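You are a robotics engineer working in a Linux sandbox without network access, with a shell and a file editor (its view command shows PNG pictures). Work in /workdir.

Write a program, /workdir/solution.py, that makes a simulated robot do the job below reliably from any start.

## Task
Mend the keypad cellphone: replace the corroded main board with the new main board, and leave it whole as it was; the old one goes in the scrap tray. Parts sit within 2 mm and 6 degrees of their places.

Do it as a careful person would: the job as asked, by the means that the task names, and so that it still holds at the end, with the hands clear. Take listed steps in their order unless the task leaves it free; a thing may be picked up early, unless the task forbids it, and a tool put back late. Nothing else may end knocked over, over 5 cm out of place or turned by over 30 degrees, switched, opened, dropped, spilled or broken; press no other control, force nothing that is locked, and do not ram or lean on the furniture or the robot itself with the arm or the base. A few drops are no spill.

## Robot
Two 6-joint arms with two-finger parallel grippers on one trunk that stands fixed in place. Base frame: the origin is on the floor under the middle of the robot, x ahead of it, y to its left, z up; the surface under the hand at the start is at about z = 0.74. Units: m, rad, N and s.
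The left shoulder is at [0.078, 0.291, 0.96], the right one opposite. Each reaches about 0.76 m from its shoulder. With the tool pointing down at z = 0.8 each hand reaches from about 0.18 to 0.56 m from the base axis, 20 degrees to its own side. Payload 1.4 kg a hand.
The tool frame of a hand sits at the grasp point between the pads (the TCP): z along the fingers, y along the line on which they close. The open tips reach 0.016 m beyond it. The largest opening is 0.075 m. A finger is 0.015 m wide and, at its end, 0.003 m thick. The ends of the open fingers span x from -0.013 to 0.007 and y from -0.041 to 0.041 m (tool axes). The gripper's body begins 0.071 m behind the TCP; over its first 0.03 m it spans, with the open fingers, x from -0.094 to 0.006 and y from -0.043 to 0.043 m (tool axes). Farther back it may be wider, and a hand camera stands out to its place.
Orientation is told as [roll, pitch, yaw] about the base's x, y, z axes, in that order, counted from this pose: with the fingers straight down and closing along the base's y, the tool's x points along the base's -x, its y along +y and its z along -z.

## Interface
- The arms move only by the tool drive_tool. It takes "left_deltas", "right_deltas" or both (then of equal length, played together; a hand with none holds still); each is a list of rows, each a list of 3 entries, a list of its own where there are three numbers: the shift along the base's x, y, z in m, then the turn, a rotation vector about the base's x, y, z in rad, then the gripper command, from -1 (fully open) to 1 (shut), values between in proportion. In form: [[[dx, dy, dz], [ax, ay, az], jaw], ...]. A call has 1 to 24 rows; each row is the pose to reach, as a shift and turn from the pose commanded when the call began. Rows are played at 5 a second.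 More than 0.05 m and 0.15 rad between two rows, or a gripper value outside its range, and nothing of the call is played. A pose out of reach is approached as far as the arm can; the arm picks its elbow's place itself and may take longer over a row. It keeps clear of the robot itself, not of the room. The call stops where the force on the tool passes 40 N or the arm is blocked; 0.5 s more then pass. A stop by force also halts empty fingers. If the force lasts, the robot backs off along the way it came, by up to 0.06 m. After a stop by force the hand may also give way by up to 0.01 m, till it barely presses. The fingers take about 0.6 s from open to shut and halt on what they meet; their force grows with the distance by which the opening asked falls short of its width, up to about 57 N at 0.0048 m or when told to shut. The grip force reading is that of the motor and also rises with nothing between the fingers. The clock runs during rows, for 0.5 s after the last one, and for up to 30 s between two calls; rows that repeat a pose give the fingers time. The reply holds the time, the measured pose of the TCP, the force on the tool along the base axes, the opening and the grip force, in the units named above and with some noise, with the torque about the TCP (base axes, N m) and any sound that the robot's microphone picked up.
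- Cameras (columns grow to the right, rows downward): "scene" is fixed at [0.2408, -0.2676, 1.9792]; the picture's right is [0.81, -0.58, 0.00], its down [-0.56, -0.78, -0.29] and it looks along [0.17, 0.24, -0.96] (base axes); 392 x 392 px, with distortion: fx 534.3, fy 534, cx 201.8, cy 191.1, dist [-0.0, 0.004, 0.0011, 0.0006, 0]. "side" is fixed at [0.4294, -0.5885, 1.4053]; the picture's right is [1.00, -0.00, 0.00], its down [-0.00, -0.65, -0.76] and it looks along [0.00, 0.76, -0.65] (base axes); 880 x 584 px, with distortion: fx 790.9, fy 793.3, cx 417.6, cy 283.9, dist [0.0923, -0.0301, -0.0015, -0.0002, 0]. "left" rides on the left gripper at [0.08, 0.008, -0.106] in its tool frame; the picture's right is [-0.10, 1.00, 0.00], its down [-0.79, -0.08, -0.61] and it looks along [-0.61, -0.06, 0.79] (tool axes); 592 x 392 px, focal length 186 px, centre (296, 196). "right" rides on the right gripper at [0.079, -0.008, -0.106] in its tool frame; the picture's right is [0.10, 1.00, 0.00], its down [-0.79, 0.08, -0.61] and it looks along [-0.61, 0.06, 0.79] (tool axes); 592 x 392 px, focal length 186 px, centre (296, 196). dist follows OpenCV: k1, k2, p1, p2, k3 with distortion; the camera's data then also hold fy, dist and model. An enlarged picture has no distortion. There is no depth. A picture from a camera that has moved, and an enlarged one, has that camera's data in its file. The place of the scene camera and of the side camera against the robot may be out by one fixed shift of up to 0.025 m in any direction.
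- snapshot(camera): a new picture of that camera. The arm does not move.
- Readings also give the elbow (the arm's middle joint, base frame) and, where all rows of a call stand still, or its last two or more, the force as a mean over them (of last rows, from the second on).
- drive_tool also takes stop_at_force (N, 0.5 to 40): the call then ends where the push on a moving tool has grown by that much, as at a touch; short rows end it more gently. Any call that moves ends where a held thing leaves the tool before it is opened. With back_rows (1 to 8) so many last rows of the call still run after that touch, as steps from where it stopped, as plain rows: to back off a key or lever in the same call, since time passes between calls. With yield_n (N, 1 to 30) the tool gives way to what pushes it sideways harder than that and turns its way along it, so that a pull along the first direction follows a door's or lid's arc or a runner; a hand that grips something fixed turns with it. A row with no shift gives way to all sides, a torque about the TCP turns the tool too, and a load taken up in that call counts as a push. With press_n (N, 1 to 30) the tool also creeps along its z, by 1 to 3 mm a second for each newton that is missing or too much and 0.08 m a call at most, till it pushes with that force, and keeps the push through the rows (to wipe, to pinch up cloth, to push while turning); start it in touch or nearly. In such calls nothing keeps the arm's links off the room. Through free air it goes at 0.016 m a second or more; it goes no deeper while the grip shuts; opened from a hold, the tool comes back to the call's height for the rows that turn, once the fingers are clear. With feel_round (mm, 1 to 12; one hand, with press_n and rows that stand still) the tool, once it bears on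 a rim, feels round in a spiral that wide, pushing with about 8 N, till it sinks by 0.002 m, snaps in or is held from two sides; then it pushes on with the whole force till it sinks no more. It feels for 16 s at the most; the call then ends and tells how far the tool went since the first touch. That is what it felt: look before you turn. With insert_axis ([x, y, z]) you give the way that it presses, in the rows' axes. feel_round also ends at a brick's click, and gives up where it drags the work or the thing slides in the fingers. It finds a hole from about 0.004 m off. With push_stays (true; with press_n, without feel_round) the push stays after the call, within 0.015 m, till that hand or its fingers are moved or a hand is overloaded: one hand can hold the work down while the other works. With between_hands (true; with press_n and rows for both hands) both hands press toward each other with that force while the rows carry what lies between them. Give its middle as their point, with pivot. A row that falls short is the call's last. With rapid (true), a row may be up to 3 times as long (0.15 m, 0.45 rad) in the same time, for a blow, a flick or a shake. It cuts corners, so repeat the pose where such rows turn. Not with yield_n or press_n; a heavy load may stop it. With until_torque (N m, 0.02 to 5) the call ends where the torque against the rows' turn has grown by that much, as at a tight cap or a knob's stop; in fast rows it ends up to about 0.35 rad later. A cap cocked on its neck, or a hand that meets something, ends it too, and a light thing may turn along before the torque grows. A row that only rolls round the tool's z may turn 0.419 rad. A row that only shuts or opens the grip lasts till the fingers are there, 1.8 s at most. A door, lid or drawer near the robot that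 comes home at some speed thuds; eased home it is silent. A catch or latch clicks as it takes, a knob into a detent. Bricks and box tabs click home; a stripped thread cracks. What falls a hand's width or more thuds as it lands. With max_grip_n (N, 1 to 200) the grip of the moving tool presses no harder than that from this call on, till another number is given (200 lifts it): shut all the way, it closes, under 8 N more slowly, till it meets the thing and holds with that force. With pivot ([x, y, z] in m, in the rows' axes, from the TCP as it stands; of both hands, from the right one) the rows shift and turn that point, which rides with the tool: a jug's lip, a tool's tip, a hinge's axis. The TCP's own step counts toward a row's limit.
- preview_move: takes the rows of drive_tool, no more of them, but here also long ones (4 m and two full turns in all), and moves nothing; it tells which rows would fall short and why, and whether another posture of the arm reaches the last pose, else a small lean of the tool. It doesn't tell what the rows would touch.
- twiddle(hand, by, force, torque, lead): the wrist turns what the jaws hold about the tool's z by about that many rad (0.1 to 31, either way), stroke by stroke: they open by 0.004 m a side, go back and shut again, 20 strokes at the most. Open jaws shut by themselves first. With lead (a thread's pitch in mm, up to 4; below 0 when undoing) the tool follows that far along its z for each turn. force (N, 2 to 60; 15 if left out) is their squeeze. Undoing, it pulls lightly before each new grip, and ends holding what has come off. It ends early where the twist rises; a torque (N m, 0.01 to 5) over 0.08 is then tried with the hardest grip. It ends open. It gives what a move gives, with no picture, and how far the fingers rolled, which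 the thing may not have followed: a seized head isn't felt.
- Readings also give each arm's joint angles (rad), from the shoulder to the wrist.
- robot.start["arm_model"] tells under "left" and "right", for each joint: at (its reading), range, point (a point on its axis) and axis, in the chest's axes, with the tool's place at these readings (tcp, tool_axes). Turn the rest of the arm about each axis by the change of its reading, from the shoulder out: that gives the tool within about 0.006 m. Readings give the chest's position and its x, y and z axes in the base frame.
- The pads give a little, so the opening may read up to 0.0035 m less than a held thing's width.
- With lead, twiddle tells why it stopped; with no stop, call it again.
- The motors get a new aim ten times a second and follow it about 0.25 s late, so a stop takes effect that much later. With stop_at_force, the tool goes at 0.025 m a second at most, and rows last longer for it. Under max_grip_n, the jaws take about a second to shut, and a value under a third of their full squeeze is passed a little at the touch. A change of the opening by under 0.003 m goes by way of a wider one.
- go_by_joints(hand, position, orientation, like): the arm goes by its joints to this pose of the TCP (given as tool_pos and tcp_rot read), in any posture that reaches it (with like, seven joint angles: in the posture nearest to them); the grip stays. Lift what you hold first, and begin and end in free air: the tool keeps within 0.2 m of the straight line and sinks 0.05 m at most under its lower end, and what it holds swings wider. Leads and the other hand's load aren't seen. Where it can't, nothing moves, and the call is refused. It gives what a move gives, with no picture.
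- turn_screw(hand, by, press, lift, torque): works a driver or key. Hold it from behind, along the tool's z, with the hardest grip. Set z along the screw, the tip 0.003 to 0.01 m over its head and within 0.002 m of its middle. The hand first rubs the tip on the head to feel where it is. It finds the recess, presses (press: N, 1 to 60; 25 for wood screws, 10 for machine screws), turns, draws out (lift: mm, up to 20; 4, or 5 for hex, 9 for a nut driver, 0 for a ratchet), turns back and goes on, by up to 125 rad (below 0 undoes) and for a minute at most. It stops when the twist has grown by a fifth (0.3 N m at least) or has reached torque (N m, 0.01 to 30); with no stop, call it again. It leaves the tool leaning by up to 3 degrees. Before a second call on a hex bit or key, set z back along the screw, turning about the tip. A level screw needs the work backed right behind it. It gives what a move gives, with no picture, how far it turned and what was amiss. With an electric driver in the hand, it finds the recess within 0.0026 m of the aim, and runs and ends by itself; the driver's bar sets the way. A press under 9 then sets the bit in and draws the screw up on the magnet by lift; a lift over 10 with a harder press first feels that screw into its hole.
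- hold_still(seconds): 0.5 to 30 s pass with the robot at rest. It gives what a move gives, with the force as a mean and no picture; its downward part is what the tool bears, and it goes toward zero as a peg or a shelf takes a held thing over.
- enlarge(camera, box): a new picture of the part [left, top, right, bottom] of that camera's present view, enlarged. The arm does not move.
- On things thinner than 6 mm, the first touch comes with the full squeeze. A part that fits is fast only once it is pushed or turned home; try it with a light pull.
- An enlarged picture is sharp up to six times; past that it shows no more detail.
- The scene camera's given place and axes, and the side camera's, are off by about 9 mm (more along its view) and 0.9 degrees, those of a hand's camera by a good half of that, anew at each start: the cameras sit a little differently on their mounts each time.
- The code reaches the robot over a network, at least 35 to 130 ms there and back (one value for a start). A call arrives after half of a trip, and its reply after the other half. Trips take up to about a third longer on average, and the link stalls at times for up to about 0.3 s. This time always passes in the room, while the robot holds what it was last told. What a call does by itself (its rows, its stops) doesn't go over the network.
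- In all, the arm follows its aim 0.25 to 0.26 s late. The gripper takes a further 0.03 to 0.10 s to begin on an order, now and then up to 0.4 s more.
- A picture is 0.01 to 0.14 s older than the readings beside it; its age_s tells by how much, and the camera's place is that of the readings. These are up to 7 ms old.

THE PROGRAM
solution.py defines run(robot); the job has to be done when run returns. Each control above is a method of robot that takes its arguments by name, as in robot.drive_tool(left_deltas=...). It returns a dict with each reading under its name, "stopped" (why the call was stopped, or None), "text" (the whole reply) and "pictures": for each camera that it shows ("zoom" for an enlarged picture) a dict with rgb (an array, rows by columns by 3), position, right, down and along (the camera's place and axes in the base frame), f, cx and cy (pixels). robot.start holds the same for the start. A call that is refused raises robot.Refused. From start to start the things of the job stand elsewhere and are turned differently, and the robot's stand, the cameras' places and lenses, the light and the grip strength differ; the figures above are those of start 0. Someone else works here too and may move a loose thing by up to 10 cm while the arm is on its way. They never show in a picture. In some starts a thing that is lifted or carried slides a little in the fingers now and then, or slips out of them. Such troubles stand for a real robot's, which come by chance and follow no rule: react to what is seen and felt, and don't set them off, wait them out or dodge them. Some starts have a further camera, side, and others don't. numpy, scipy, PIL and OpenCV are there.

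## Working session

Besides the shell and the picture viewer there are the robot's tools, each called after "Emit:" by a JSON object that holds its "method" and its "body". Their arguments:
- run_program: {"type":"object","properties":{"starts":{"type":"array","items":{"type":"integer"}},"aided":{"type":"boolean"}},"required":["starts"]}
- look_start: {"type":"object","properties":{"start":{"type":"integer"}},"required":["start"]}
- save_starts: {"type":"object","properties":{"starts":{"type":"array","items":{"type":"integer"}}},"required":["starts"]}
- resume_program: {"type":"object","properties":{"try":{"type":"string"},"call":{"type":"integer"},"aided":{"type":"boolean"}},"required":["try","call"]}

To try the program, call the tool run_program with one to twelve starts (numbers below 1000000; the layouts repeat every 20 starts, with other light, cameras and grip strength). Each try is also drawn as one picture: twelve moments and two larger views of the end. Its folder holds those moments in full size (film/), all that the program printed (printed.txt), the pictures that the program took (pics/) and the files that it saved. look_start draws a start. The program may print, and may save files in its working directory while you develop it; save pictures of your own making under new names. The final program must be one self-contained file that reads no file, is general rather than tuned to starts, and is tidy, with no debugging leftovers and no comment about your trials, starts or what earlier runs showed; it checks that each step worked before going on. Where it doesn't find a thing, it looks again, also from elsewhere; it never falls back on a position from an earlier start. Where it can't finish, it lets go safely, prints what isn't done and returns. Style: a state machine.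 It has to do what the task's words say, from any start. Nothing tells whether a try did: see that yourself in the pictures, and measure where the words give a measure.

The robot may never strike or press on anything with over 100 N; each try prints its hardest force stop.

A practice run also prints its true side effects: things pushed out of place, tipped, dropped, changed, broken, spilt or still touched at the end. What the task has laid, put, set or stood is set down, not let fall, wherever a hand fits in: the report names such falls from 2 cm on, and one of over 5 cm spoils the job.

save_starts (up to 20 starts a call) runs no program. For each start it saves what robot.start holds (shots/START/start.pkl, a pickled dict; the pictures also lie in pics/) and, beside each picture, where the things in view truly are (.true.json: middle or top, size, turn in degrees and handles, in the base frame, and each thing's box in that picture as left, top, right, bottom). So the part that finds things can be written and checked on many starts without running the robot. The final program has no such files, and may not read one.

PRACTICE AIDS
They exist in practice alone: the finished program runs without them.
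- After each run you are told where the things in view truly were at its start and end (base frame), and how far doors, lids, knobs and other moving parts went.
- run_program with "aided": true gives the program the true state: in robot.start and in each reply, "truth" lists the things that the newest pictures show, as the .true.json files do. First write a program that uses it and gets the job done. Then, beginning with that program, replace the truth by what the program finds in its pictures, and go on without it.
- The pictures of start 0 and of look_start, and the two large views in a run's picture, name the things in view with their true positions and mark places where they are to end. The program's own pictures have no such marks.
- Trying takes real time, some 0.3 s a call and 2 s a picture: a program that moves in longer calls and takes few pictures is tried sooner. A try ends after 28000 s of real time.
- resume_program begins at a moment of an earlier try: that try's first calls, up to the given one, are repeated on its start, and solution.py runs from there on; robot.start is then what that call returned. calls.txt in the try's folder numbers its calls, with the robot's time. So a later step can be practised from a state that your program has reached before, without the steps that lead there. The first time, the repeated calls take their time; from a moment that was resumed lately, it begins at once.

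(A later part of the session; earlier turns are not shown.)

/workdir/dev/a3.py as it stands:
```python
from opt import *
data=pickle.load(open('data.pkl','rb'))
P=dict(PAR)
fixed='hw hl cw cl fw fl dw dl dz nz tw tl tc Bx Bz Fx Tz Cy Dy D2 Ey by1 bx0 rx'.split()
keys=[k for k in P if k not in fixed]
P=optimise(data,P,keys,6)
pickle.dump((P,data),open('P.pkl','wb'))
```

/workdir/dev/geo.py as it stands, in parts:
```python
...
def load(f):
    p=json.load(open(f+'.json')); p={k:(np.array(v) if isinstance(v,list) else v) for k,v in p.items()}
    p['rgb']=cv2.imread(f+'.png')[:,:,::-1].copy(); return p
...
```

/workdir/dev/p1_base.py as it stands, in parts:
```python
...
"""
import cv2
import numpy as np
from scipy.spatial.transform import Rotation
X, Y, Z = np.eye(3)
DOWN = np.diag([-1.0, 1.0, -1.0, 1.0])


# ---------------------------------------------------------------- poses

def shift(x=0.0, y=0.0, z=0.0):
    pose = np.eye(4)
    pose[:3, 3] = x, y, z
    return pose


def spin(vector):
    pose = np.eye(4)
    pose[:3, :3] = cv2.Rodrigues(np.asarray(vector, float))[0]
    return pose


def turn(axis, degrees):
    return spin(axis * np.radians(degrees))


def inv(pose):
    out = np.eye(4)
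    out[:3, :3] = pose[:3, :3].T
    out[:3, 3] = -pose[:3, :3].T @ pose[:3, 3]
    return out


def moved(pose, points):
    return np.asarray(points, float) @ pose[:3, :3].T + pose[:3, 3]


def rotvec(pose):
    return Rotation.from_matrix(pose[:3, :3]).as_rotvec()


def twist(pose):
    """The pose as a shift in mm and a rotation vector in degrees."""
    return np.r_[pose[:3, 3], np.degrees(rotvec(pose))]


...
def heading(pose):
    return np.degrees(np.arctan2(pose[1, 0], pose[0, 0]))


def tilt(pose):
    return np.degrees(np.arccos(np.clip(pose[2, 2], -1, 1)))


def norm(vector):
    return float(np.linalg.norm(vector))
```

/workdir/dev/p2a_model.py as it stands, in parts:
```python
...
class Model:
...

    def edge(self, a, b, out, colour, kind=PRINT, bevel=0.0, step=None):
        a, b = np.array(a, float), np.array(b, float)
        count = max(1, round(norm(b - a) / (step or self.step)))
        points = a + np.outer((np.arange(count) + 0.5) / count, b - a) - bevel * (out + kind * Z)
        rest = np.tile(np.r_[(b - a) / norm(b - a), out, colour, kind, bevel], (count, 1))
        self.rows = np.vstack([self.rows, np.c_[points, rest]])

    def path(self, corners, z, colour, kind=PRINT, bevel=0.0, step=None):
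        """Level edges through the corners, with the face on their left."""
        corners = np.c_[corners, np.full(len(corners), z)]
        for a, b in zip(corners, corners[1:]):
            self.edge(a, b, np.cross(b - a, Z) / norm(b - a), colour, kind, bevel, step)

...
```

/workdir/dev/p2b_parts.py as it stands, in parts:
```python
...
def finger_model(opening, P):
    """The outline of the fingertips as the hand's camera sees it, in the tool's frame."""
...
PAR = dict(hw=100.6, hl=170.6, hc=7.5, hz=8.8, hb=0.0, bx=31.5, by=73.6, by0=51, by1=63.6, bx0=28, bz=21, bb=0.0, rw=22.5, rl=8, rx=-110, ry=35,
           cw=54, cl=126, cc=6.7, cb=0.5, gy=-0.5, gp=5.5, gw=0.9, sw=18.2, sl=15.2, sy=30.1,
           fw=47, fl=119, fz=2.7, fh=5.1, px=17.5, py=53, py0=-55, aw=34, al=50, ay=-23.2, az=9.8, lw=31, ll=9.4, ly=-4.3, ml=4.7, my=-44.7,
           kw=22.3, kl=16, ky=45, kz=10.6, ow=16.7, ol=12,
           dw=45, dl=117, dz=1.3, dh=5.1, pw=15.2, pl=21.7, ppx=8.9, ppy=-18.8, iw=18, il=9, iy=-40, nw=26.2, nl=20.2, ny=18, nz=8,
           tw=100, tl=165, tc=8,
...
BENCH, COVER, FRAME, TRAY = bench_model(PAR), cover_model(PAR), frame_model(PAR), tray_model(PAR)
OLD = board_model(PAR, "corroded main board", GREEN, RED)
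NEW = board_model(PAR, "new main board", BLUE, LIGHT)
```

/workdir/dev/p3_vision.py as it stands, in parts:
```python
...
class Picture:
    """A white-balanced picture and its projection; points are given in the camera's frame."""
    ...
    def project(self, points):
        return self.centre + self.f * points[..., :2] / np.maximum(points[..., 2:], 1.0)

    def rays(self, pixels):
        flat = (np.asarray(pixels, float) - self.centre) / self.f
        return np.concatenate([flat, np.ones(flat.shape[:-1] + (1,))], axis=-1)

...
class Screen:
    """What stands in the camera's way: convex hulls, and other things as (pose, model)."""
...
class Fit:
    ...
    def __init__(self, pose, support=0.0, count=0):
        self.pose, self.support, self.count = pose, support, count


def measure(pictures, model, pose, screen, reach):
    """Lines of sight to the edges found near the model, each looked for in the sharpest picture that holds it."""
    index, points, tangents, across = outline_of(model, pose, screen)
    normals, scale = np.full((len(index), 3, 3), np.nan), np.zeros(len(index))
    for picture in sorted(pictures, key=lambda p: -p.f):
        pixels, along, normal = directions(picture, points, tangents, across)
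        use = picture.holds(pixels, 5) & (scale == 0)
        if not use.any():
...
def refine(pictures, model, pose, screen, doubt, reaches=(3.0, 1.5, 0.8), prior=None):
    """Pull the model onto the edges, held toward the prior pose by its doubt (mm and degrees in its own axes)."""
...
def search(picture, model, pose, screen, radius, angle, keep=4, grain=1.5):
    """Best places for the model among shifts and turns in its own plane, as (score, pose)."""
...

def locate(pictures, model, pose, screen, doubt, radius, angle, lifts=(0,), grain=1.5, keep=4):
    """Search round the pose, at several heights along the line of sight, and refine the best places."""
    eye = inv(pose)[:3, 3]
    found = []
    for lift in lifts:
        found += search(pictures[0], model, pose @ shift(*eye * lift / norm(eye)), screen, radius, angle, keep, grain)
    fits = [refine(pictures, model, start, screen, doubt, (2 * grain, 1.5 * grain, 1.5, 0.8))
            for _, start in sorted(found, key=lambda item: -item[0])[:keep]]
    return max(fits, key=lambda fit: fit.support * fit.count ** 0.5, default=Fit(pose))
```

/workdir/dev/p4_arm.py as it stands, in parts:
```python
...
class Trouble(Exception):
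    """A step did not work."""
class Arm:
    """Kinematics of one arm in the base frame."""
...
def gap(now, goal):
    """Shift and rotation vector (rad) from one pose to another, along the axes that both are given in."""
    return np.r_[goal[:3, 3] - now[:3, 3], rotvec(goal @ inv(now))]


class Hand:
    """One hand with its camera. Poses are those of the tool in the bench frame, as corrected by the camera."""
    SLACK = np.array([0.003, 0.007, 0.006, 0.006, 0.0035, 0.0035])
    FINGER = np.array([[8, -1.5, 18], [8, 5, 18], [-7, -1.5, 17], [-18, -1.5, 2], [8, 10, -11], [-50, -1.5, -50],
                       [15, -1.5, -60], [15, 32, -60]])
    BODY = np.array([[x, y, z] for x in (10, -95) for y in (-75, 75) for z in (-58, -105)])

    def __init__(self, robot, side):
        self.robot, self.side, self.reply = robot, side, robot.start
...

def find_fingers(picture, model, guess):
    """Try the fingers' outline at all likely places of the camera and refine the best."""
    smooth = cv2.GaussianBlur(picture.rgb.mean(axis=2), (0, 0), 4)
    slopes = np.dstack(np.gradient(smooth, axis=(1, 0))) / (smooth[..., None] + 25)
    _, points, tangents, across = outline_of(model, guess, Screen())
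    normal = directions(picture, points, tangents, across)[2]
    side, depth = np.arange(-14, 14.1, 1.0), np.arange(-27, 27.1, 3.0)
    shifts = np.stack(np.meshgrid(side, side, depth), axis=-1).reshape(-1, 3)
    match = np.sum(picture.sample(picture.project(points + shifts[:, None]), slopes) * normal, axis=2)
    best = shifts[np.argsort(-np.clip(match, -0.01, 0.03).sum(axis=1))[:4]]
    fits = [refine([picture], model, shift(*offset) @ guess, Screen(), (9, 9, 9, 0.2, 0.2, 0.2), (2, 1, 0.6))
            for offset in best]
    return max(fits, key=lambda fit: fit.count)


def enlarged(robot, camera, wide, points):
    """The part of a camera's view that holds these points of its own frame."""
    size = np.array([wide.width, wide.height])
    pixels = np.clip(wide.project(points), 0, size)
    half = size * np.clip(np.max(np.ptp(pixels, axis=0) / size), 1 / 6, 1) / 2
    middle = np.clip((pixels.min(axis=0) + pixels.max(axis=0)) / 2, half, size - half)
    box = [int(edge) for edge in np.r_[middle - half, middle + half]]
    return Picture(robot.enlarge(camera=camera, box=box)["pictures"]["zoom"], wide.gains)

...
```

View /workdir/pics/m.png

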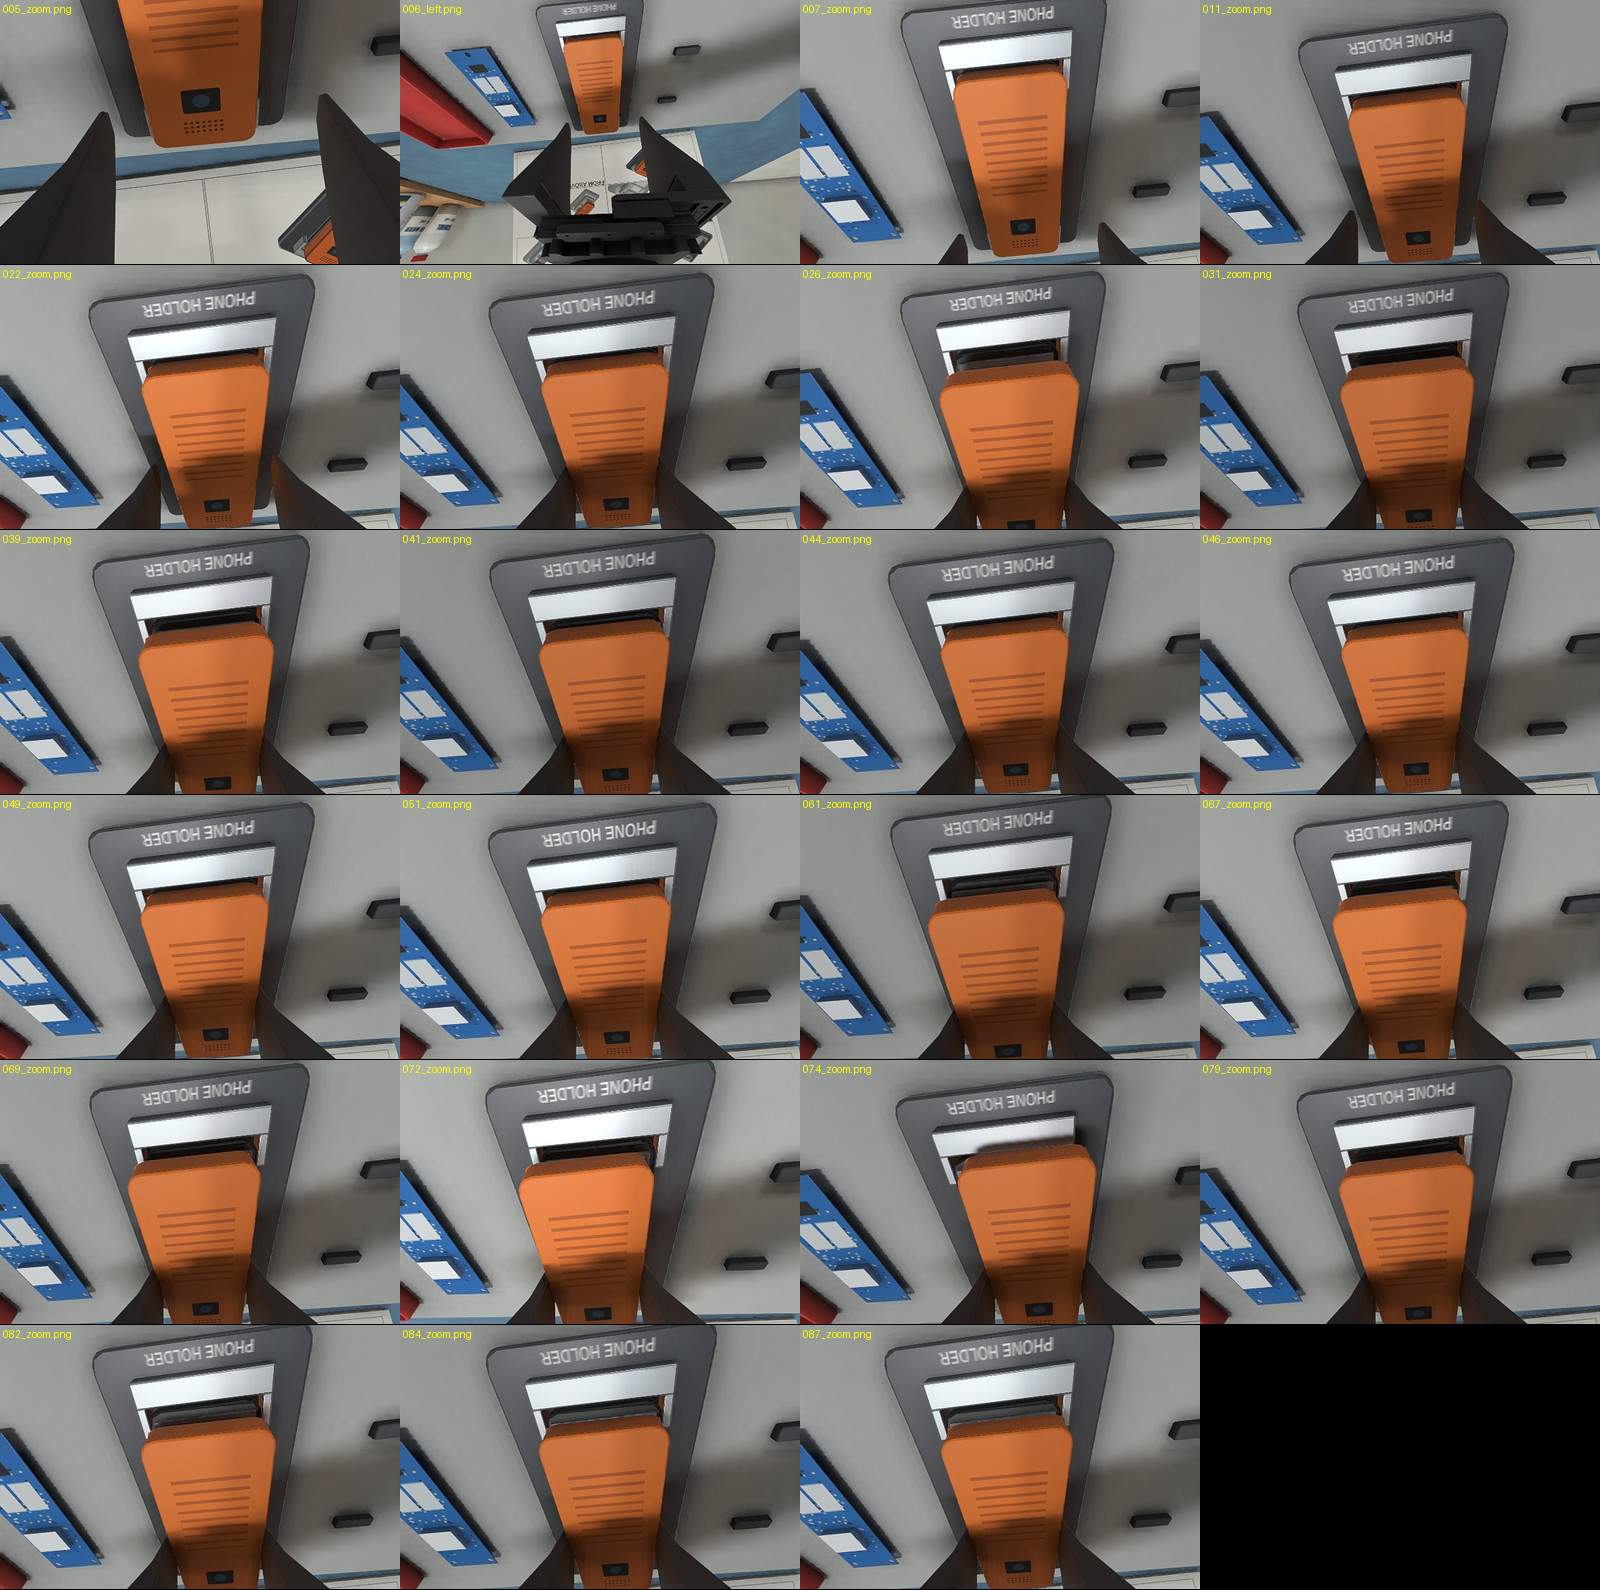

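```bash
cd /workdir/dev
cp p4_arm.py p4_old.py
python3 - <<'E'
s=open('p4_arm.py').read()
i=s.index('class Hand:'); j=s.index('def find_fingers')
new='''class Camera:
    """A camera of the robot. Its eye is its pose in the bench frame, once that is known."""
    eye = None

    def __init__(self, robot, name):
        self.robot, self.name = robot, name
        self.wide = Picture(robot.start["pictures"][name])

    def fingers(self):
        return []

    def snapshot(self):
        return Picture(self.robot.snapshot(camera=self.name)["pictures"][self.name], self.wide.gains)

    def enlarge(self, pixels):
        """An enlarged picture that holds these pixels of the whole view."""
        size = np.array([self.wide.width, self.wide.height])
        pixels = np.clip(pixels, 0, size)
        half = size * np.clip(np.max(np.ptp(pixels, axis=0) / size), 1 / 6, 1) / 2
        middle = np.clip((pixels.min(axis=0) + pixels.max(axis=0)) / 2, half, size - half)
        box = [int(edge) for edge in np.r_[middle - half, middle + half]]
        return Picture(self.robot.enlarge(camera=self.name, box=box)["pictures"]["zoom"], self.wide.gains)

    def close_up(self, points):
        """An enlarged picture that holds these points of the bench frame."""
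        return self.enlarge(self.wide.project(moved(inv(self.eye), points)))


class Hand(Camera):
    """One hand with its camera. Poses are those of the tool in the bench frame, as corrected by the camera."""
    TIP = np.array([[4.7, 0, 16], [-4.7, 0, 14.9]])
    FINGER = np.array([[8, -1.5, 18], [8, 5, 18], [-7, -1.5, 17], [-18, -1.5, 2], [8, 10, -11], [-50, -1.5, -50],
                       [15, -1.5, -60], [15, 32, -60]])
    BODY = np.array([[x, y, z] for x in (10, -95) for y in (-75, 75) for z in (-58, -105)])

    def __init__(self, robot, name):
        super().__init__(robot, name)
        self.reply, self.arm = robot.start, Arm(robot.start, name)
        self.home = shift(270, 300 if name == "left" else -300, 990) @ DOWN
        self.mount = inv(self.reading()) @ self.wide.pose
        self.bench, self.offset, self.lean = np.eye(4), np.zeros(3), np.eye(4)
        self.lag, self.jaw, self.sounds = np.zeros(6), -1.0, ""
        self.calibrated = self.registered = self.parked = False

    def reading(self):
        pose = shift(*np.array(self.reply[self.name + "_tool_pos"]) * 1000)
        pose[:3, :3] = Rotation.from_euler("xyz", self.reply[self.name + "_tcp_rot"]).as_matrix()
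        return pose @ DOWN

    @property
    def opening(self):
        return self.reply[self.name + "_grip_width"] * 1000

    @property
    def pose(self):
        read = inv(self.bench) @ self.reading()
        pose = self.lean @ read
        pose[:3, 3] = read[:3, 3] + self.offset
        return pose

    @property
    def eye(self):
        return self.pose @ self.mount

    @property
    def tip_height(self):
        return moved(self.pose, self.TIP)[:, 2].min()

    def as_read(self, pose):
        """What the readings will say when the tool is at this pose."""
        read = inv(self.lean) @ pose
        read[:3, 3] = pose[:3, 3] - self.offset
        return self.bench @ read

    def correct(self, eye):
        """Take this as the camera's true pose."""
        pose, read = eye @ inv(self.mount), inv(self.bench) @ self.reading()
        self.offset = pose[:3, 3] - read[:3, 3]
        self.lean = spin(rotvec(pose @ inv(read)))

    def room(self, pose):
        return self.arm.room(self.as_read(pose))

    def play(self, changes, **options):
        """Play shifts and turns in base axes from the commanded pose; tells whether they ran to their end."""
        before = self.reading()
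        rows = [[(change[:3] / 1000).tolist(), change[3:].tolist(), self.jaw] for change in changes]
        self.reply = self.robot.drive_tool(**{self.name + "_deltas": rows}, **options)
        self.sounds += " ".join(line for line in self.reply["text"].splitlines() if line.startswith("heard"))
        self.lag = np.zeros(6) if self.reply["stopped"] else self.lag + changes[-1] - gap(before, self.reading())
        return not self.reply["stopped"]

    def drive(self, change, stride=25.0):
        """Move the commanded pose by a shift and turn in base axes."""
        count = max(1, norm(change[:3]) / stride, norm(change[3:]) / 0.1)
        calls = int(np.ceil(count / 24))
        count = int(np.ceil(count / calls))
        return all(self.play(np.outer(np.arange(1, count + 1) / (count * calls), change)) for _ in range(calls))

    def step(self, goal, gain=1.0, stride=25.0):
        self.parked = False
        return self.drive(gain * gap(self.reading(), self.as_read(goal)), stride)

    def near(self, goal, within):
        """Whether the tool is this near to a pose across the bench, in height and in degrees."""
        error = gap(self.pose, goal)
        return bool(np.all(np.array([norm(error[:2]), abs(error[2]), np.degrees(norm(error[3:]))]) < within))

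    def go(self, goal, within=(4, 3, 2), tries=5, stride=25.0):
        """The soft arm stops short, so what is left is commanded again until the tool is near enough."""
        for attempt in range(tries):
            if self.near(goal, within) or not self.step(goal, 0.75 if attempt else 1.0, stride):
                break
        return self.near(goal, within)

    def push(self, depth):
        """Move the commanded pose straight down; the soft arm then presses on what stops it."""
        return self.drive(np.r_[0, 0, -depth, 0, 0, 0], 3.0)

    def press(self, depth):
        """Push down by so much and take the push back."""
        way = np.linspace(0, depth, 9)[1:]
        return self.play(np.outer(np.r_[way, depth, depth, depth, way[-2::-2], 0], [0, 0, -1, 0, 0, 0]))

    def touch_down(self, limit):
        """Sink until the hand no longer follows; tells whether it met something within the limit."""
        start = self.pose[2, 3]
        self.push(4)
        self.lag = np.zeros(6)
        while start - self.pose[2, 3] < limit:
            if not self.push(3) or self.lag[2] < -6.5:
                self.push(self.lag[2] / 2)
                return True
        return False

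    def set_jaw(self, opening, **options):
        self.jaw = float(np.clip(1 - opening / 37.5, -1, 1))
        self.play(np.zeros((1, 6)), **options)

    def rise(self, height):
        """Go straight up until the fingertips are at least this high."""
        if self.tip_height < height - 4:
            self.go(shift(z=height - self.tip_height) @ self.pose, (8, 4, 4), 4, 12.0)

    def park(self):
        if not self.parked:
            self.rise(SAFE_HEIGHT)
            self.drive(gap(self.reading(), self.home))
            self.parked = True

    def fingers(self):
        """Convex hulls of the gripper in the camera's frame."""
        hulls = [(self.FINGER + [0, self.opening / 2, 0]) * [1, side, 1] for side in (1, -1)] + [self.BODY]
        return [moved(inv(self.mount), hull) for hull in hulls]

    def calibrate(self):
        """Find where the camera really sits, from the open fingertips in its picture."""
        self.set_jaw(75)
        model, guess = finger_model(self.opening, PAR), inv(self.mount)
        tips = [[x, y, z] for x in (-20, 15) for y in (-58, 58) for z in (-20, 30)]
        fit = find_fingers(self.enlarge(self.wide.project(moved(guess, tips))), model, guess)
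        if fit.support > 0.75 and fit.count > 70:
            self.mount, self.calibrated = inv(fit.pose), True
        return self.calibrated


'''
k=s.index('def enlarged')
s=s[:i]+new+s[j:k].rstrip()+'\n'
open('p4_arm.py','w').write(s)

s=open('p3_vision.py').read()
s=s.replace('''        self.pose, self.support, self.count = pose, support, count
''','''        self.pose, self.support, self.count = pose, support, count

    @property
    def merit(self):
        return self.support * self.count ** 0.5

    @property
    def good(self):
        return self.support > 0.6 and self.count > 45
''')
i=s.index('def locate')
s=s[:i]+'''def locate(pictures, model, guesses, screen, doubt, radius, angle, grain=1.5, keep=4):
    """Search round each guessed pose and refine the best places, and the first guess itself."""
    found = [hit for guess in guesses for hit in search(pictures[0], model, guess, screen, radius, angle, keep, grain)]
    starts = guesses[:1] + [pose for _, pose in sorted(found, key=lambda hit: -hit[0])[:keep]]
    fits = [refine(pictures, model, start, screen, doubt, (2 * grain, 1.5 * grain, 1.5, 0.8)) for start in starts]
    return max(fits, key=lambda fit: fit.merit + 0.5 * (fit is fits[0]))
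'''
open('p3_vision.py','w').write(s)

s=open('p2a_model.py').read()
s=s.replace('''    def edge(self''','''    def corners(self, pose, margin=0.0):
        half = self.size[:2] / 2 + margin
        return moved(pose, [[*half * (x, y), z] for x in (1, -1) for y in (1, -1) for z in (0, self.size[2])])

    def edge(self''',1)
open('p2a_model.py','w').write(s)

s=open('p1_base.py').read()
s=s.replace('import cv2\n','from collections import namedtuple\n\nimport cv2\n')
s=s.replace('''def norm(vector)''','''def levelled(pose):
    return shift(*pose[:3, 3]) @ turn(Z, heading(pose))


def norm(vector)''')
s=s.replace('''DOWN = np.diag([-1.0, 1.0, -1.0, 1.0])
''','''DOWN = np.diag([-1.0, 1.0, -1.0, 1.0])
TABLE_HEIGHT = 745.0
SAFE_HEIGHT = 58.0
''')
open('p1_base.py','w').write(s)
E
cat > p5_task.py <<'E'


# ---------------------------------------------------------------- what is where

# seat: the part's pose in the phone; guide: the height over the seat at which it meets the part below;
# handle: where the fingertips go; widths: the grip's width for each yaw of the hand; spot: where it can wait.
Handling = namedtuple("Handling", "seat guide handle widths spot")
CAN_WIDTHS = {90: 26, 0: 20, -90: 26, 180: 20}
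HANDLING = {
    COVER: Handling(shift(0, -0.5, 24.8), 11.5, (0, 0, 4.0), {90: 54, -90: 54}, shift(-190, 5, 0)),
    FRAME: Handling(shift(0, 0, 25.3), 7.0, (0, 16, 1.6), {90: 47, -90: 47}, shift(-110, 0, 8)),
    OLD: Handling(shift(0, 0, 24), 5.0, (0, 18, 2.0), CAN_WIDTHS, shift(0, 0, 29)),
    NEW: Handling(shift(0, 0, 24), 5.0, (0, 18, 2.0), CAN_WIDTHS, shift(135, 0, 8)),
}
STACK = (NEW, FRAME, COVER)


def grasp_pose(part, yaw, pitch):
    """The tool's pose in the part's frame, with the lowest corner of the fingertips at the handle's height."""
    pose = turn(Z, yaw) @ turn(Y, -pitch) @ DOWN
    tip = moved(pose, Hand.TIP)
    pose[:3, 3] = np.array(HANDLING[part].handle) - [*tip.mean(axis=0)[:2], tip[:, 2].min()]
    return pose


def misfit(part, pose):
    """How far the ends of a part are beside their seats, and how far its lowest and highest corner are above."""
    corners = part.corners(np.eye(4))[::2]
    error = moved(inv(HANDLING[part].seat) @ pose, corners) - corners
    return np.abs(error[:, :2]).max(), error[:, 2].min(), error[:, 2].max()


def find_phone(camera):
    """The holder's pose in the base frame, from the orange cover in a camera's view; None if it isn't seen."""
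    picture = camera.snapshot()
    hue, saturation, value = cv2.split(cv2.cvtColor(np.clip(picture.rgb / 255, 0, 1), cv2.COLOR_RGB2HSV))
    orange = (hue > 10) & (hue < 42) & (saturation > 0.5) & (value > 0.2)
    _, _, stats, middles = cv2.connectedComponentsWithStats(orange.astype(np.uint8))
    blobs = []
    for area, middle in zip(stats[1:, cv2.CC_STAT_AREA], middles[1:]):
        ray = picture.pose[:3, :3] @ picture.rays(middle)
        depth = (TABLE_HEIGHT + 39 - picture.pose[2, 3]) / min(ray[2], -0.1)
        share = area * (depth / picture.f) ** 2 / (COVER.size[0] * COVER.size[1])
        if 0.25 < share < 3:
            blobs.append((abs(np.log(share)), middle, depth, picture.pose[:3, 3] + depth * ray))
    for _, middle, depth, point in sorted(blobs, key=lambda blob: blob[0])[:4]:
        close = camera.enlarge(middle + np.array([[-1, -1], [1, 1]]) * 120 * picture.f / depth)
        guess = inv(picture.pose) @ shift(*point - 15 * Z)
        cover = locate([close], COVER, [guess], Screen(camera.fingers()), (20, 20, 20, 2, 2, 20), 35, 180, 2.0, 6)
        screen = Screen(camera.fingers(), [(cover.pose, COVER)])
        holder = refine([close], BENCH, cover.pose @ inv(HANDLING[COVER].seat), screen, (3, 3, 3, 1, 1, 1))
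        if cover.good and holder.good:
            pose = picture.pose @ holder.pose
            pose[:3, 3] += (pose[:3, 3] - picture.pose[:3, 3]) * (
                (TABLE_HEIGHT - pose[2, 3]) / (pose[2, 3] - picture.pose[2, 3]))
            return levelled(pose), inv(holder.pose)
    return None


class World:
    """Where the things are in the bench frame, whose origin is under the middle of the phone."""

    def __init__(self):
        self.lying = {BENCH: np.eye(4), TRAY: shift(255), NEW: HANDLING[NEW].spot}
        self.lying.update({part: HANDLING[part].seat for part in (OLD, FRAME, COVER)})
        self.held = self.hand = self.grip = None
        self.overseers = []

    def __getitem__(self, thing):
        return self.hand.pose @ self.grip if thing is self.held else self.lying[thing]

    def __setitem__(self, thing, pose):
        self.lying[thing] = pose
        if thing is self.held:
            self.grip = inv(self.hand.pose) @ pose

    def take(self, hand, part):
        self.held, self.hand, self.grip = part, hand, inv(hand.pose) @ self.lying[part]

    def leave(self):
        if self.held:
            self.lying[self.held], self.held = self[self.held], None

    def top(self, point, margin, but=None):
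        """The height of the highest thing within a margin round a point."""
        return max([0] + [thing.corners(self[thing])[:, 2].max() for thing in self.lying if thing is not but
                          and np.all(np.abs(moved(inv(self[thing]), point)[:2]) < thing.size[:2] / 2 + margin)])

    def screen(self, camera, but):
        view = inv(camera.eye)
        return Screen(camera.fingers(), [(view @ self[thing], thing) for thing in self.lying if thing is not but])

    def register(self, hand, pictures, radius):
        """Correct the hand's pose by the holder as its camera sees it."""
        view = inv(hand.eye)
        guesses = [view @ shift(*hand.eye[:3, 3] * lift / norm(view[:3, 3]))
                   for lift in ((0, -15, 15, -30, 30) if radius > 20 else (0,))]
        doubt = np.array([1, 1, 1, 0.3, 0.3, 0.3]) * min(radius, 12)
        fit = locate(pictures, BENCH, guesses, self.screen(hand, BENCH), doubt, radius, radius / 8, 1.5 + radius / 50)
        if fit.good:
            hand.correct(inv(fit.pose))
        return fit.good

    def sight(self, camera, pictures, thing, guesses, radius, angle, grain=1.5):
        """Update a thing's pose if the pictures show it near one of the guesses."""
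        guesses = [inv(camera.eye) @ guess for guess in guesses]
        fit = locate(pictures, thing, guesses, self.screen(camera, thing), (5, 5, 5, 4, 4, 4), radius, angle, grain)
        if fit.good:
            self[thing] = camera.eye @ fit.pose
        return fit.good

    def look(self, hand, thing, radius=6):
        """Locate the hand and a thing that should be about where it was; tells whether the thing was seen."""
        area = thing.corners(self[thing], radius)
        if norm(self[thing][:2, 3]) < 40:
            pictures = [hand.close_up(np.vstack([area, BENCH.corners(np.eye(4), 3)]))]
        else:
            pictures = [hand.close_up(area), hand.snapshot()]
        self.register(hand, pictures[::-1], radius)
        return self.sight(hand, pictures, thing, [self[thing]], radius, radius / 2)

    def scan(self, camera, thing, middle):
        """Search for a thing at any heading and height round a point, then confirm it in a close-up."""
        before = self[thing]
        picture = camera.close_up(thing.corners(shift(*middle), 120))
        guesses = [inv(camera.eye) @ shift(*middle, height) for height in (0, 12, 27)]
        fit = locate([picture], thing, guesses, self.screen(camera, thing), (9, 9, 9, 9, 9, 9), 130, 180, 3.0, 8)
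        if fit.count < 25:
            return False
        self[thing] = camera.eye @ fit.pose
        if self.sight(camera, [camera.close_up(thing.corners(self[thing], 20))], thing, [self[thing]], 8, 5):
            return True
        self[thing] = before
        return False


# ---------------------------------------------------------------- the job

class Repair:
    """The state machine: each state is a method that returns the next state."""
    SETBACKS = 14

    def __init__(self, robot):
        self.robot, self.world = robot, World()
        self.hands = [Hand(robot, "left"), Hand(robot, "right")]
        self.hand = self.part = self.purpose = self.grasp = self.width = None
        self.clicked, self.checked = set(), set()
        self.setbacks, self.deeper = 0, dict.fromkeys(HANDLING, 0.0)

    def run(self):
        state = self.begin
        while state:
            try:
                state = state()
            except (Trouble, self.robot.Refused) as trouble:
                print(f"{state.__name__}: {trouble}")
                self.setbacks += 1
                state = None if state == self.give_up else self.recover

    # what holds

    def on_phone(self, part):
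        return np.all(np.abs(self.world[part][:2, 3]) < (60, 120))

    def seated(self, part):
        beside, _, above = misfit(part, self.world[part])
        return beside < 1.7 and above < 1.7 and (part is NEW or part in self.clicked)

    def scrapped(self):
        corners = OLD.corners(inv(self.world[TRAY]) @ self.world[OLD])
        return np.all(np.abs(corners[:, :2]) < TRAY.size[:2] / 2 + 2) and corners[:, 2].min() < 14

    def achieved(self):
        if self.purpose == "fit":
            return self.seated(self.part)
        return self.scrapped() if self.purpose == "scrap" else not self.on_phone(self.part)

    def destination(self):
        if self.purpose == "scrap":
            tray = self.world[TRAY]
            return tray @ shift(z=4) @ turn(Z, 180 * (abs(heading(tray)) > 90))
        return HANDLING[self.part].seat if self.purpose == "fit" else HANDLING[self.part].spot

    def carry_height(self):
        return HANDLING[self.part].seat[2, 3] + HANDLING[self.part].guide + 8

    def plan(self, places):
        """The hand, grasp and width that serve the part at these places with the fingers most upright."""
        part, options = self.part, []
        for hand in self.hands:
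            for yaw, width in HANDLING[part].widths.items():
                options += [(abs(pitch) + 3 * (yaw != 90), hand, grasp_pose(part, yaw, pitch), width)
                            for pitch in range(-15, 52, 3)]
        best, lowest = None, np.inf
        for cost, hand, grasp, width in sorted(options, key=lambda option: option[0]):
            if cost >= lowest:
                break
            room = np.inf
            for pose in [shift(z=lift) @ place @ grasp for place in places for lift in (0, 32)]:
                camera = moved(pose, CAMERA_BODY)
                clear = camera[2] - 22 > self.world.top(camera, 25, part)
                room = min(room, hand.room(pose) if clear else -1)
                if room < 0.02:
                    break
            else:
                cost += 60 * max(0, 0.16 - room) / 0.16 * (0.4 if cost < 20 else 0.1)
                if cost < lowest:
                    best, lowest = (hand, grasp, width), cost
        if not best:
            raise Trouble(f"no hand reaches the {part.name}")
        self.hand, self.grasp, self.width = best

    def check_hold(self):
        if abs(self.hand.opening - self.width) > 3.5:
            self.world.leave()
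            raise Trouble(f"the {self.part.name} slipped out of the fingers")

    def watch_held(self):
        """Locate the held part, which may have slid in the fingers."""
        self.check_hold()
        if not (self.world.look(self.hand, self.part) or self.world.look(self.hand, self.part, 16)):
            self.check_hold()
            raise Trouble(f"the {self.part.name} isn't seen in the fingers")

    def find(self, thing):
        """Locate a thing with the hand's camera, else with the others; tells whether it lay about where it was."""
        world, before = self.world, self.world[thing]
        middle = before[:2, 3]
        if world.look(self.hand, thing, 12) or any(world.scan(camera, thing, middle)
                                                   for camera in [self.hand] + world.overseers):
            return norm((world[thing] - before)[:2, 3]) < 15 and abs(heading(inv(before) @ world[thing])) < 10
        if not world.held:
            self.hand.park()
            for middle in [middle] + [(x, -20) for x in (-220, 0, 220)]:
                if any(world.scan(camera, thing, middle) for camera in world.overseers):
                    return False
        raise Trouble(f"the {thing.name} isn't found")

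    def bring(self, tool):
        """Take the empty hand to a pose over the bench, with the other hand out of the way."""
        hand = self.hand
        for other in self.hands:
            if other is not hand:
                other.park()
        if not hand.registered:
            self.acquaint(hand)
        if not hand.near(tool, (20, 60, 12)):
            hand.rise(SAFE_HEIGHT)
            hand.go(shift(z=max(0, SAFE_HEIGHT - moved(tool, Hand.TIP)[:, 2].min())) @ tool, (8, 8, 4), 2)
        hand.go(tool)

    def acquaint(self, hand):
        """Calibrate a hand's camera and find the holder with it, from well above the phone."""
        for aside, back in ((0, 40), (40, 70), (-40, 70), (0, 110)):
            views = [shift(aside, -back, 105) @ turn(Z, 90) @ turn(Y, -pitch) @ DOWN for pitch in range(0, 70, 5)]
            hand.go(next((view for view in views if hand.room(view) > 0.05), views[-1]), (10, 10, 5), 2)
            if (hand.calibrated or hand.calibrate()) and self.world.register(hand, [hand.snapshot()], 55):
                eye = hand.eye
                bench = hand.reading() @ inv(hand.pose)
                bench[:3, 3] = hand.reading()[:3, 3] - levelled(bench)[:3, :3] @ hand.pose[:3, 3]
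                for each in self.hands:
                    if not each.registered:
                        each.bench = levelled(bench)
                hand.correct(eye)
                hand.registered = True
                return
        raise Trouble(f"the {hand.name} camera doesn't make out its fingers and the holder")

    # states

    def begin(self):
        for hand in self.hands:
            hand.park()
        fixed = [Camera(self.robot, name) for name in ("scene", "side") if name in self.robot.start["pictures"]]
        bench = None
        for camera in fixed + self.hands:
            found = find_phone(camera) if camera in fixed or bench is None else None
            if found:
                bench = found[0] if bench is None else bench
                if camera in fixed:
                    camera.eye = found[1]
                    self.world.overseers.append(camera)
        if bench is None:
            raise Trouble("the phone isn't seen")
        for hand in self.hands:
            hand.bench = bench
        for thing in (TRAY, NEW):
            any(self.world.scan(camera, thing, self.world[thing][:2, 3]) for camera in self.world.overseers)
        return self.decide

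    def decide(self):
        """Choose the next part to move: whatever lies on the place of the part that is due comes off first."""
        if OLD in self.checked:
            due = next((part for part in STACK if part not in self.checked), None)
            if due is None:
                return self.finish
            above = STACK[STACK.index(due) + 1:]
        else:
            due, above = OLD, STACK[1:]
        self.part = next((part for part in reversed(above) if self.on_phone(part)), due)
        self.purpose = "clear" if self.part is not due else "scrap" if due is OLD else "fit"
        return self.approach

    def approach(self):
        """Hover over the part and look at it; this also checks a part that has just been put down."""
        part, world = self.part, self.world
        there = norm((world[part] - self.destination())[:2, 3]) < 10
        self.plan([world[part]] if there else [world[part], self.destination()])
        self.bring(shift(z=32) @ world[part] @ self.grasp)
        if not self.find(part):
            raise Trouble(f"the {part.name} lies elsewhere")
        if not self.achieved():
            return self.grip
        if self.purpose != "clear":
            self.checked.add(part)
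        return self.decide

    def grip(self):
        hand, part, world = self.hand, self.part, self.world
        grasp = shift(z=-self.deeper[part]) @ self.grasp
        hand.set_jaw(self.width + 17)
        for height, within in ((part.size[2] + 3, (1.5, 2.5, 1.2)), (0, (1.5, 1.0, 1.2))):
            for _ in range(4):
                hand.go(world[part] @ shift(z=height) @ grasp, within, 4, 6.0)
                if not world.look(hand, part):
                    raise Trouble(f"the {part.name} is lost from sight")
                if hand.near(world[part] @ shift(z=height) @ grasp, np.array(within) * 1.5):
                    break
            else:
                raise Trouble(f"the fingers don't get round the {part.name}")
        if part in (OLD, NEW):
            hand.push(3)
        hand.set_jaw(0, max_grip_n=30)
        if abs(hand.opening - self.width) > 2.5:
            self.deeper[part] += 1.5 * np.sign(self.width - hand.opening)
            raise Trouble(f"the fingers closed to {hand.opening:.0f} mm on the {part.name}")
        world.look(hand, part)
        world.take(hand, part)
        self.clicked.discard(part)
        return self.lift

    def lift(self):
        hand, world = self.hand, self.world
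        start = world[self.part]
        raised = shift(z=max(12, self.carry_height() - start[2, 3])) @ start
        hand.go(raised @ inv(world.grip), (5, 3, 3), 4, 5.0)
        if abs(hand.opening - self.width) > 3.5:
            world[self.part] = start
        self.watch_held()
        if world[self.part][2, 3] < raised[2, 3] - 6:
            raise Trouble(f"the {self.part.name} doesn't come up")
        return self.carry

    def carry(self):
        hand, world = self.hand, self.world
        for _ in range(4):
            over = self.destination().copy()
            over[2, 3] = self.carry_height()
            hand.go(over @ inv(world.grip), (4, 3, 2), 3, 18.0)
            self.watch_held()
            if self.purpose != "scrap" or self.find(TRAY):
                return self.fit if self.purpose == "fit" else self.set_down
        raise Trouble("the scrap tray doesn't stay put")

    def set_down(self):
        hand, world = self.hand, self.world
        hand.go(shift(z=9) @ self.destination() @ inv(world.grip), (3, 3, 1.5), 3, 8.0)
        self.check_hold()
        if not hand.touch_down(25):
            raise Trouble(f"the {self.part.name} meets no ground")
        return self.release

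    def fit(self):
        """Lower the part by sight, only while it is over its seat, and press it home."""
        hand, part, world = self.hand, self.part, self.world
        seat, guide = HANDLING[part].seat, HANDLING[part].guide
        hand.lag = np.zeros(6)
        for _ in range(22):
            beside, _, above = misfit(part, world[part])
            height = world[part][2, 3] - seat[2, 3]
            if beside < 1.5 and above < 3.0:
                return self.press
            if beside < 0.9 or height < guide - 3:
                sink = min(height + 1, 4.0)
            else:
                sink = np.clip(0.6 * (height - guide - 2.5), 0, 4)
            sink = min(sink, 12 + hand.lag[2])
            hand.step(shift(z=height - sink / 0.8) @ seat @ inv(world.grip), 0.8)
            self.watch_held()
        raise Trouble(f"the {part.name} doesn't go into its seat")

    def press(self):
        hand, part = self.hand, self.part
        for depth in (8,) if part is NEW else (16, 26, 38):
            hand.press(depth)
            if "snap" in hand.sounds or "click" in hand.sounds:
                self.clicked.add(part)
                break
        return self.release

    def release(self):
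        hand = self.hand
        self.world.leave()
        hand.set_jaw(self.width + 12)
        hand.rise(hand.tip_height + 28)
        hand.sounds = ""
        return self.approach

    def recover(self):
        """After a setback: put down what is held, get clear, and go on from what is where."""
        hand, world = self.hand, self.world
        if self.setbacks > self.SETBACKS:
            return self.give_up
        if hand is None:
            return self.begin
        self.put_aside()
        return self.decide

    def put_aside(self):
        hand, world = self.hand, self.world
        if world.held and abs(hand.opening - self.width) < 3.5:
            hand.go(shift(z=max(0, self.carry_height() - world[world.held][2, 3])) @ hand.pose, (5, 3, 3), 4, 5.0)
            if not self.on_phone(world.held) or world.held is not OLD:
                over = HANDLING[world.held].spot.copy()
                over[2, 3] = self.carry_height()
                hand.go(over @ inv(world.grip), (4, 3, 2), 3, 18.0)
            hand.touch_down(70)
        world.leave()
        if not hand.parked:
            hand.set_jaw(min(75, max(hand.opening, self.width) + 12))
            hand.rise(SAFE_HEIGHT)

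    def finish(self):
        for hand in self.hands:
            hand.park()
        print("The phone has its new main board and is closed; the corroded board is in the scrap tray.")

    def give_up(self):
        print("Not done:", ", ".join(f"{part.name} not in place" for part in (OLD, *STACK) if part not in self.checked))
        if self.hand:
            self.put_aside()
            self.hand.park()


def run(robot):
    Repair(robot).run()
E
sed -i 's/^SAFE_HEIGHT = 58.0/SAFE_HEIGHT = 58.0\nCAMERA_BODY = np.array([80.0, 0.0, -106.0])/' p1_base.py
cat > dbg.py <<'E'


# ---- dev logging
import time as _t
np.set_printoptions(precision=1,suppress=True,linewidth=220)
_T={'t':0,'n':0}
def _wrap(cls,name,after):
    f=getattr(cls,name)
    def g(*a,**k):
        r=f(*a,**k); after(r,*a,**k); return r
    g.__name__=name; setattr(cls,name,g)
_locate=locate
_last={}
def locate(pictures,model,*a,**k):
    f=_locate(pictures,model,*a,**k); _last[model]=f; return f
def _nm(m): return {BENCH:'bench',COVER:'cover',FRAME:'frame',OLD:'old',NEW:'new',TRAY:'tray'}[m]
def _look(r,w,hand,thing,radius=6):
    b,f=_last[BENCH],_last[thing]
    ref=HANDLING[thing].seat if thing in HANDLING and norm(w[thing][:2,3])<40 else np.eye(4)
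    print(f"  #{_T['n']} look {_nm(thing)} b{b.support:.2f}/{b.count} p{f.support:.2f}/{f.count}",twist(inv(ref)@w[thing]),'tool',moved(inv(w[thing])@hand.pose,Hand.TIP.mean(0)),f'lag {hand.lag[2]:.0f} Fz',hand.reply[hand.name+'_contact_force'][2],'' if r else 'NOT SEEN')
_wrap(World,'look',_look)
_wrap(World,'scan',lambda r,w,c,t,m: print(f"  #{_T['n']} scan {c.name} {_nm(t)} {r} {_last[t].support:.2f}/{_last[t].count}",twist(w[t])))
def _play(r,h,ch,**k):
    _T['t']=h.reply['time_s']
    x=[x for x in h.reply['text'].split('\n') if not x.startswith(('left_','right_','time_s','chest')) and 'allow a turn' not in x and x.strip()]
    if x: print(f"  #{_T['n']} >",h.name,str(x)[:260],'F',h.reply[h.name+'_contact_force'])
_wrap(Hand,'play',_play)
_wrap(Hand,'calibrate',lambda r,h: print('  calibrate',h.name,r,h.mount[:3,3],f"{_last['f'].support:.2f}/{_last['f'].count}"))
_ff=find_fingers
def find_fingers(*a):
    _last['f']=_ff(*a); return _last['f']
_wrap(Repair,'acquaint',lambda r,s,h: print('  bench',twist(h.bench),'lean',twist(h.lean)[3:],f'{_last[BENCH].support:.2f}/{_last[BENCH].count}'))
_wrap(Repair,'plan',lambda r,s,p: print('  plan',s.hand.name,f'yaw {heading(s.grasp@DOWN):.0f} pitch {tilt(s.grasp@DOWN):.0f} room',[round(s.hand.room(q@s.grasp),2) for q in p]))
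for _n in 'begin approach grip lift carry set_down fit press release recover finish give_up'.split():
    def _mk(n,f):
        def g(s):
            print(f"#{_T['n']} t={_T['t']:.0f} {n.upper()}",_nm(s.part) if s.part else '',s.purpose or ''); return f(s)
        g.__name__=n; return g
    setattr(Repair,_n,_mk(_n,getattr(Repair,_n)))
class _Count:
    def __init__(s,r): s._r=r; s.start=r.start; s.Refused=r.Refused
    def __getattr__(s,n):
        def f(**k):
            r=getattr(s._r,n)(**k); _T['n']+=1; return r
        return f
_print=print; _log=[]
def print(*a): _log.append(' '.join(str(x) for x in a))
def run(robot):
    try: Repair(_Count(robot)).run()
    finally:
        open('log.txt','w').write('\n'.join(_log)+'\n')
        _print('\n'.join(l for l in _log if not l.startswith(('#','  ')))[-900:])
E
cat > build.sh <<'E'
#!/bin/bash
cd /workdir/dev; cat p1_base.py p2a_model.py p2b_parts.py p3_vision.py p4_arm.py p5_task.py "$@" > ../solution.py; python3 -m pyflakes ../solution.py 2>/dev/null; python3 -c "import sys; sys.path.insert(0,'/workdir'); import solution"
E
./build.sh dbg.py
cat > a4.py <<'E'
from vt import *
import pickle,time
exec(open('p5_task.py').read())
class Fake:
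    def __init__(s,st): s.start=st
    def snapshot(s,camera): return s.start
    def enlarge(s,camera,box):
        p=dict(s.start['pictures'][camera]); im=np.asarray(p['rgb']); H_,W_=im.shape[:2]
        k=W_/(box[2]-box[0]); p['rgb']=cv2.resize(im[box[1]:box[3],box[0]:box[2]],(W_,int(round((box[3]-box[1])*k))),interpolation=cv2.INTER_CUBIC)
        p['f']=p['f']*k; p['cx']=(p['cx']-box[0])*k; p['cy']=(p['cy']-box[1])*k
        return {'pictures':{'zoom':p}}
for n in range(0,20,2):
    st=pickle.load(open(f'/workdir/shots/{n}/start.pkl','rb')); r=Fake(st); out=[]
    for c in ('scene','side','left'):
        t=time.time(); f=find_phone(Hand(r,c) if c=='left' else Camera(r,c)); out.append(None if f is None else twist(f[0])[[0,1,5]])
    print(n,out,round(time.time()-t,1))
E
python3 a4.py
```

```text
0 [None, None, None] 1.2
2 [None, None, None] 0.8
4 [None, None, None] 1.7
6 [None, None, None] 1.1
8 [None, None, None] 1.6
10 [None, None, None] 0.7
12 [None, array([507.37,  59.88, -44.99]), array([514.03,  58.14, -45.85])] 1.7
14 [None, None, None] 0.9
16 [None, None, None] 1.0
18 [None, None, None] 1.1
```

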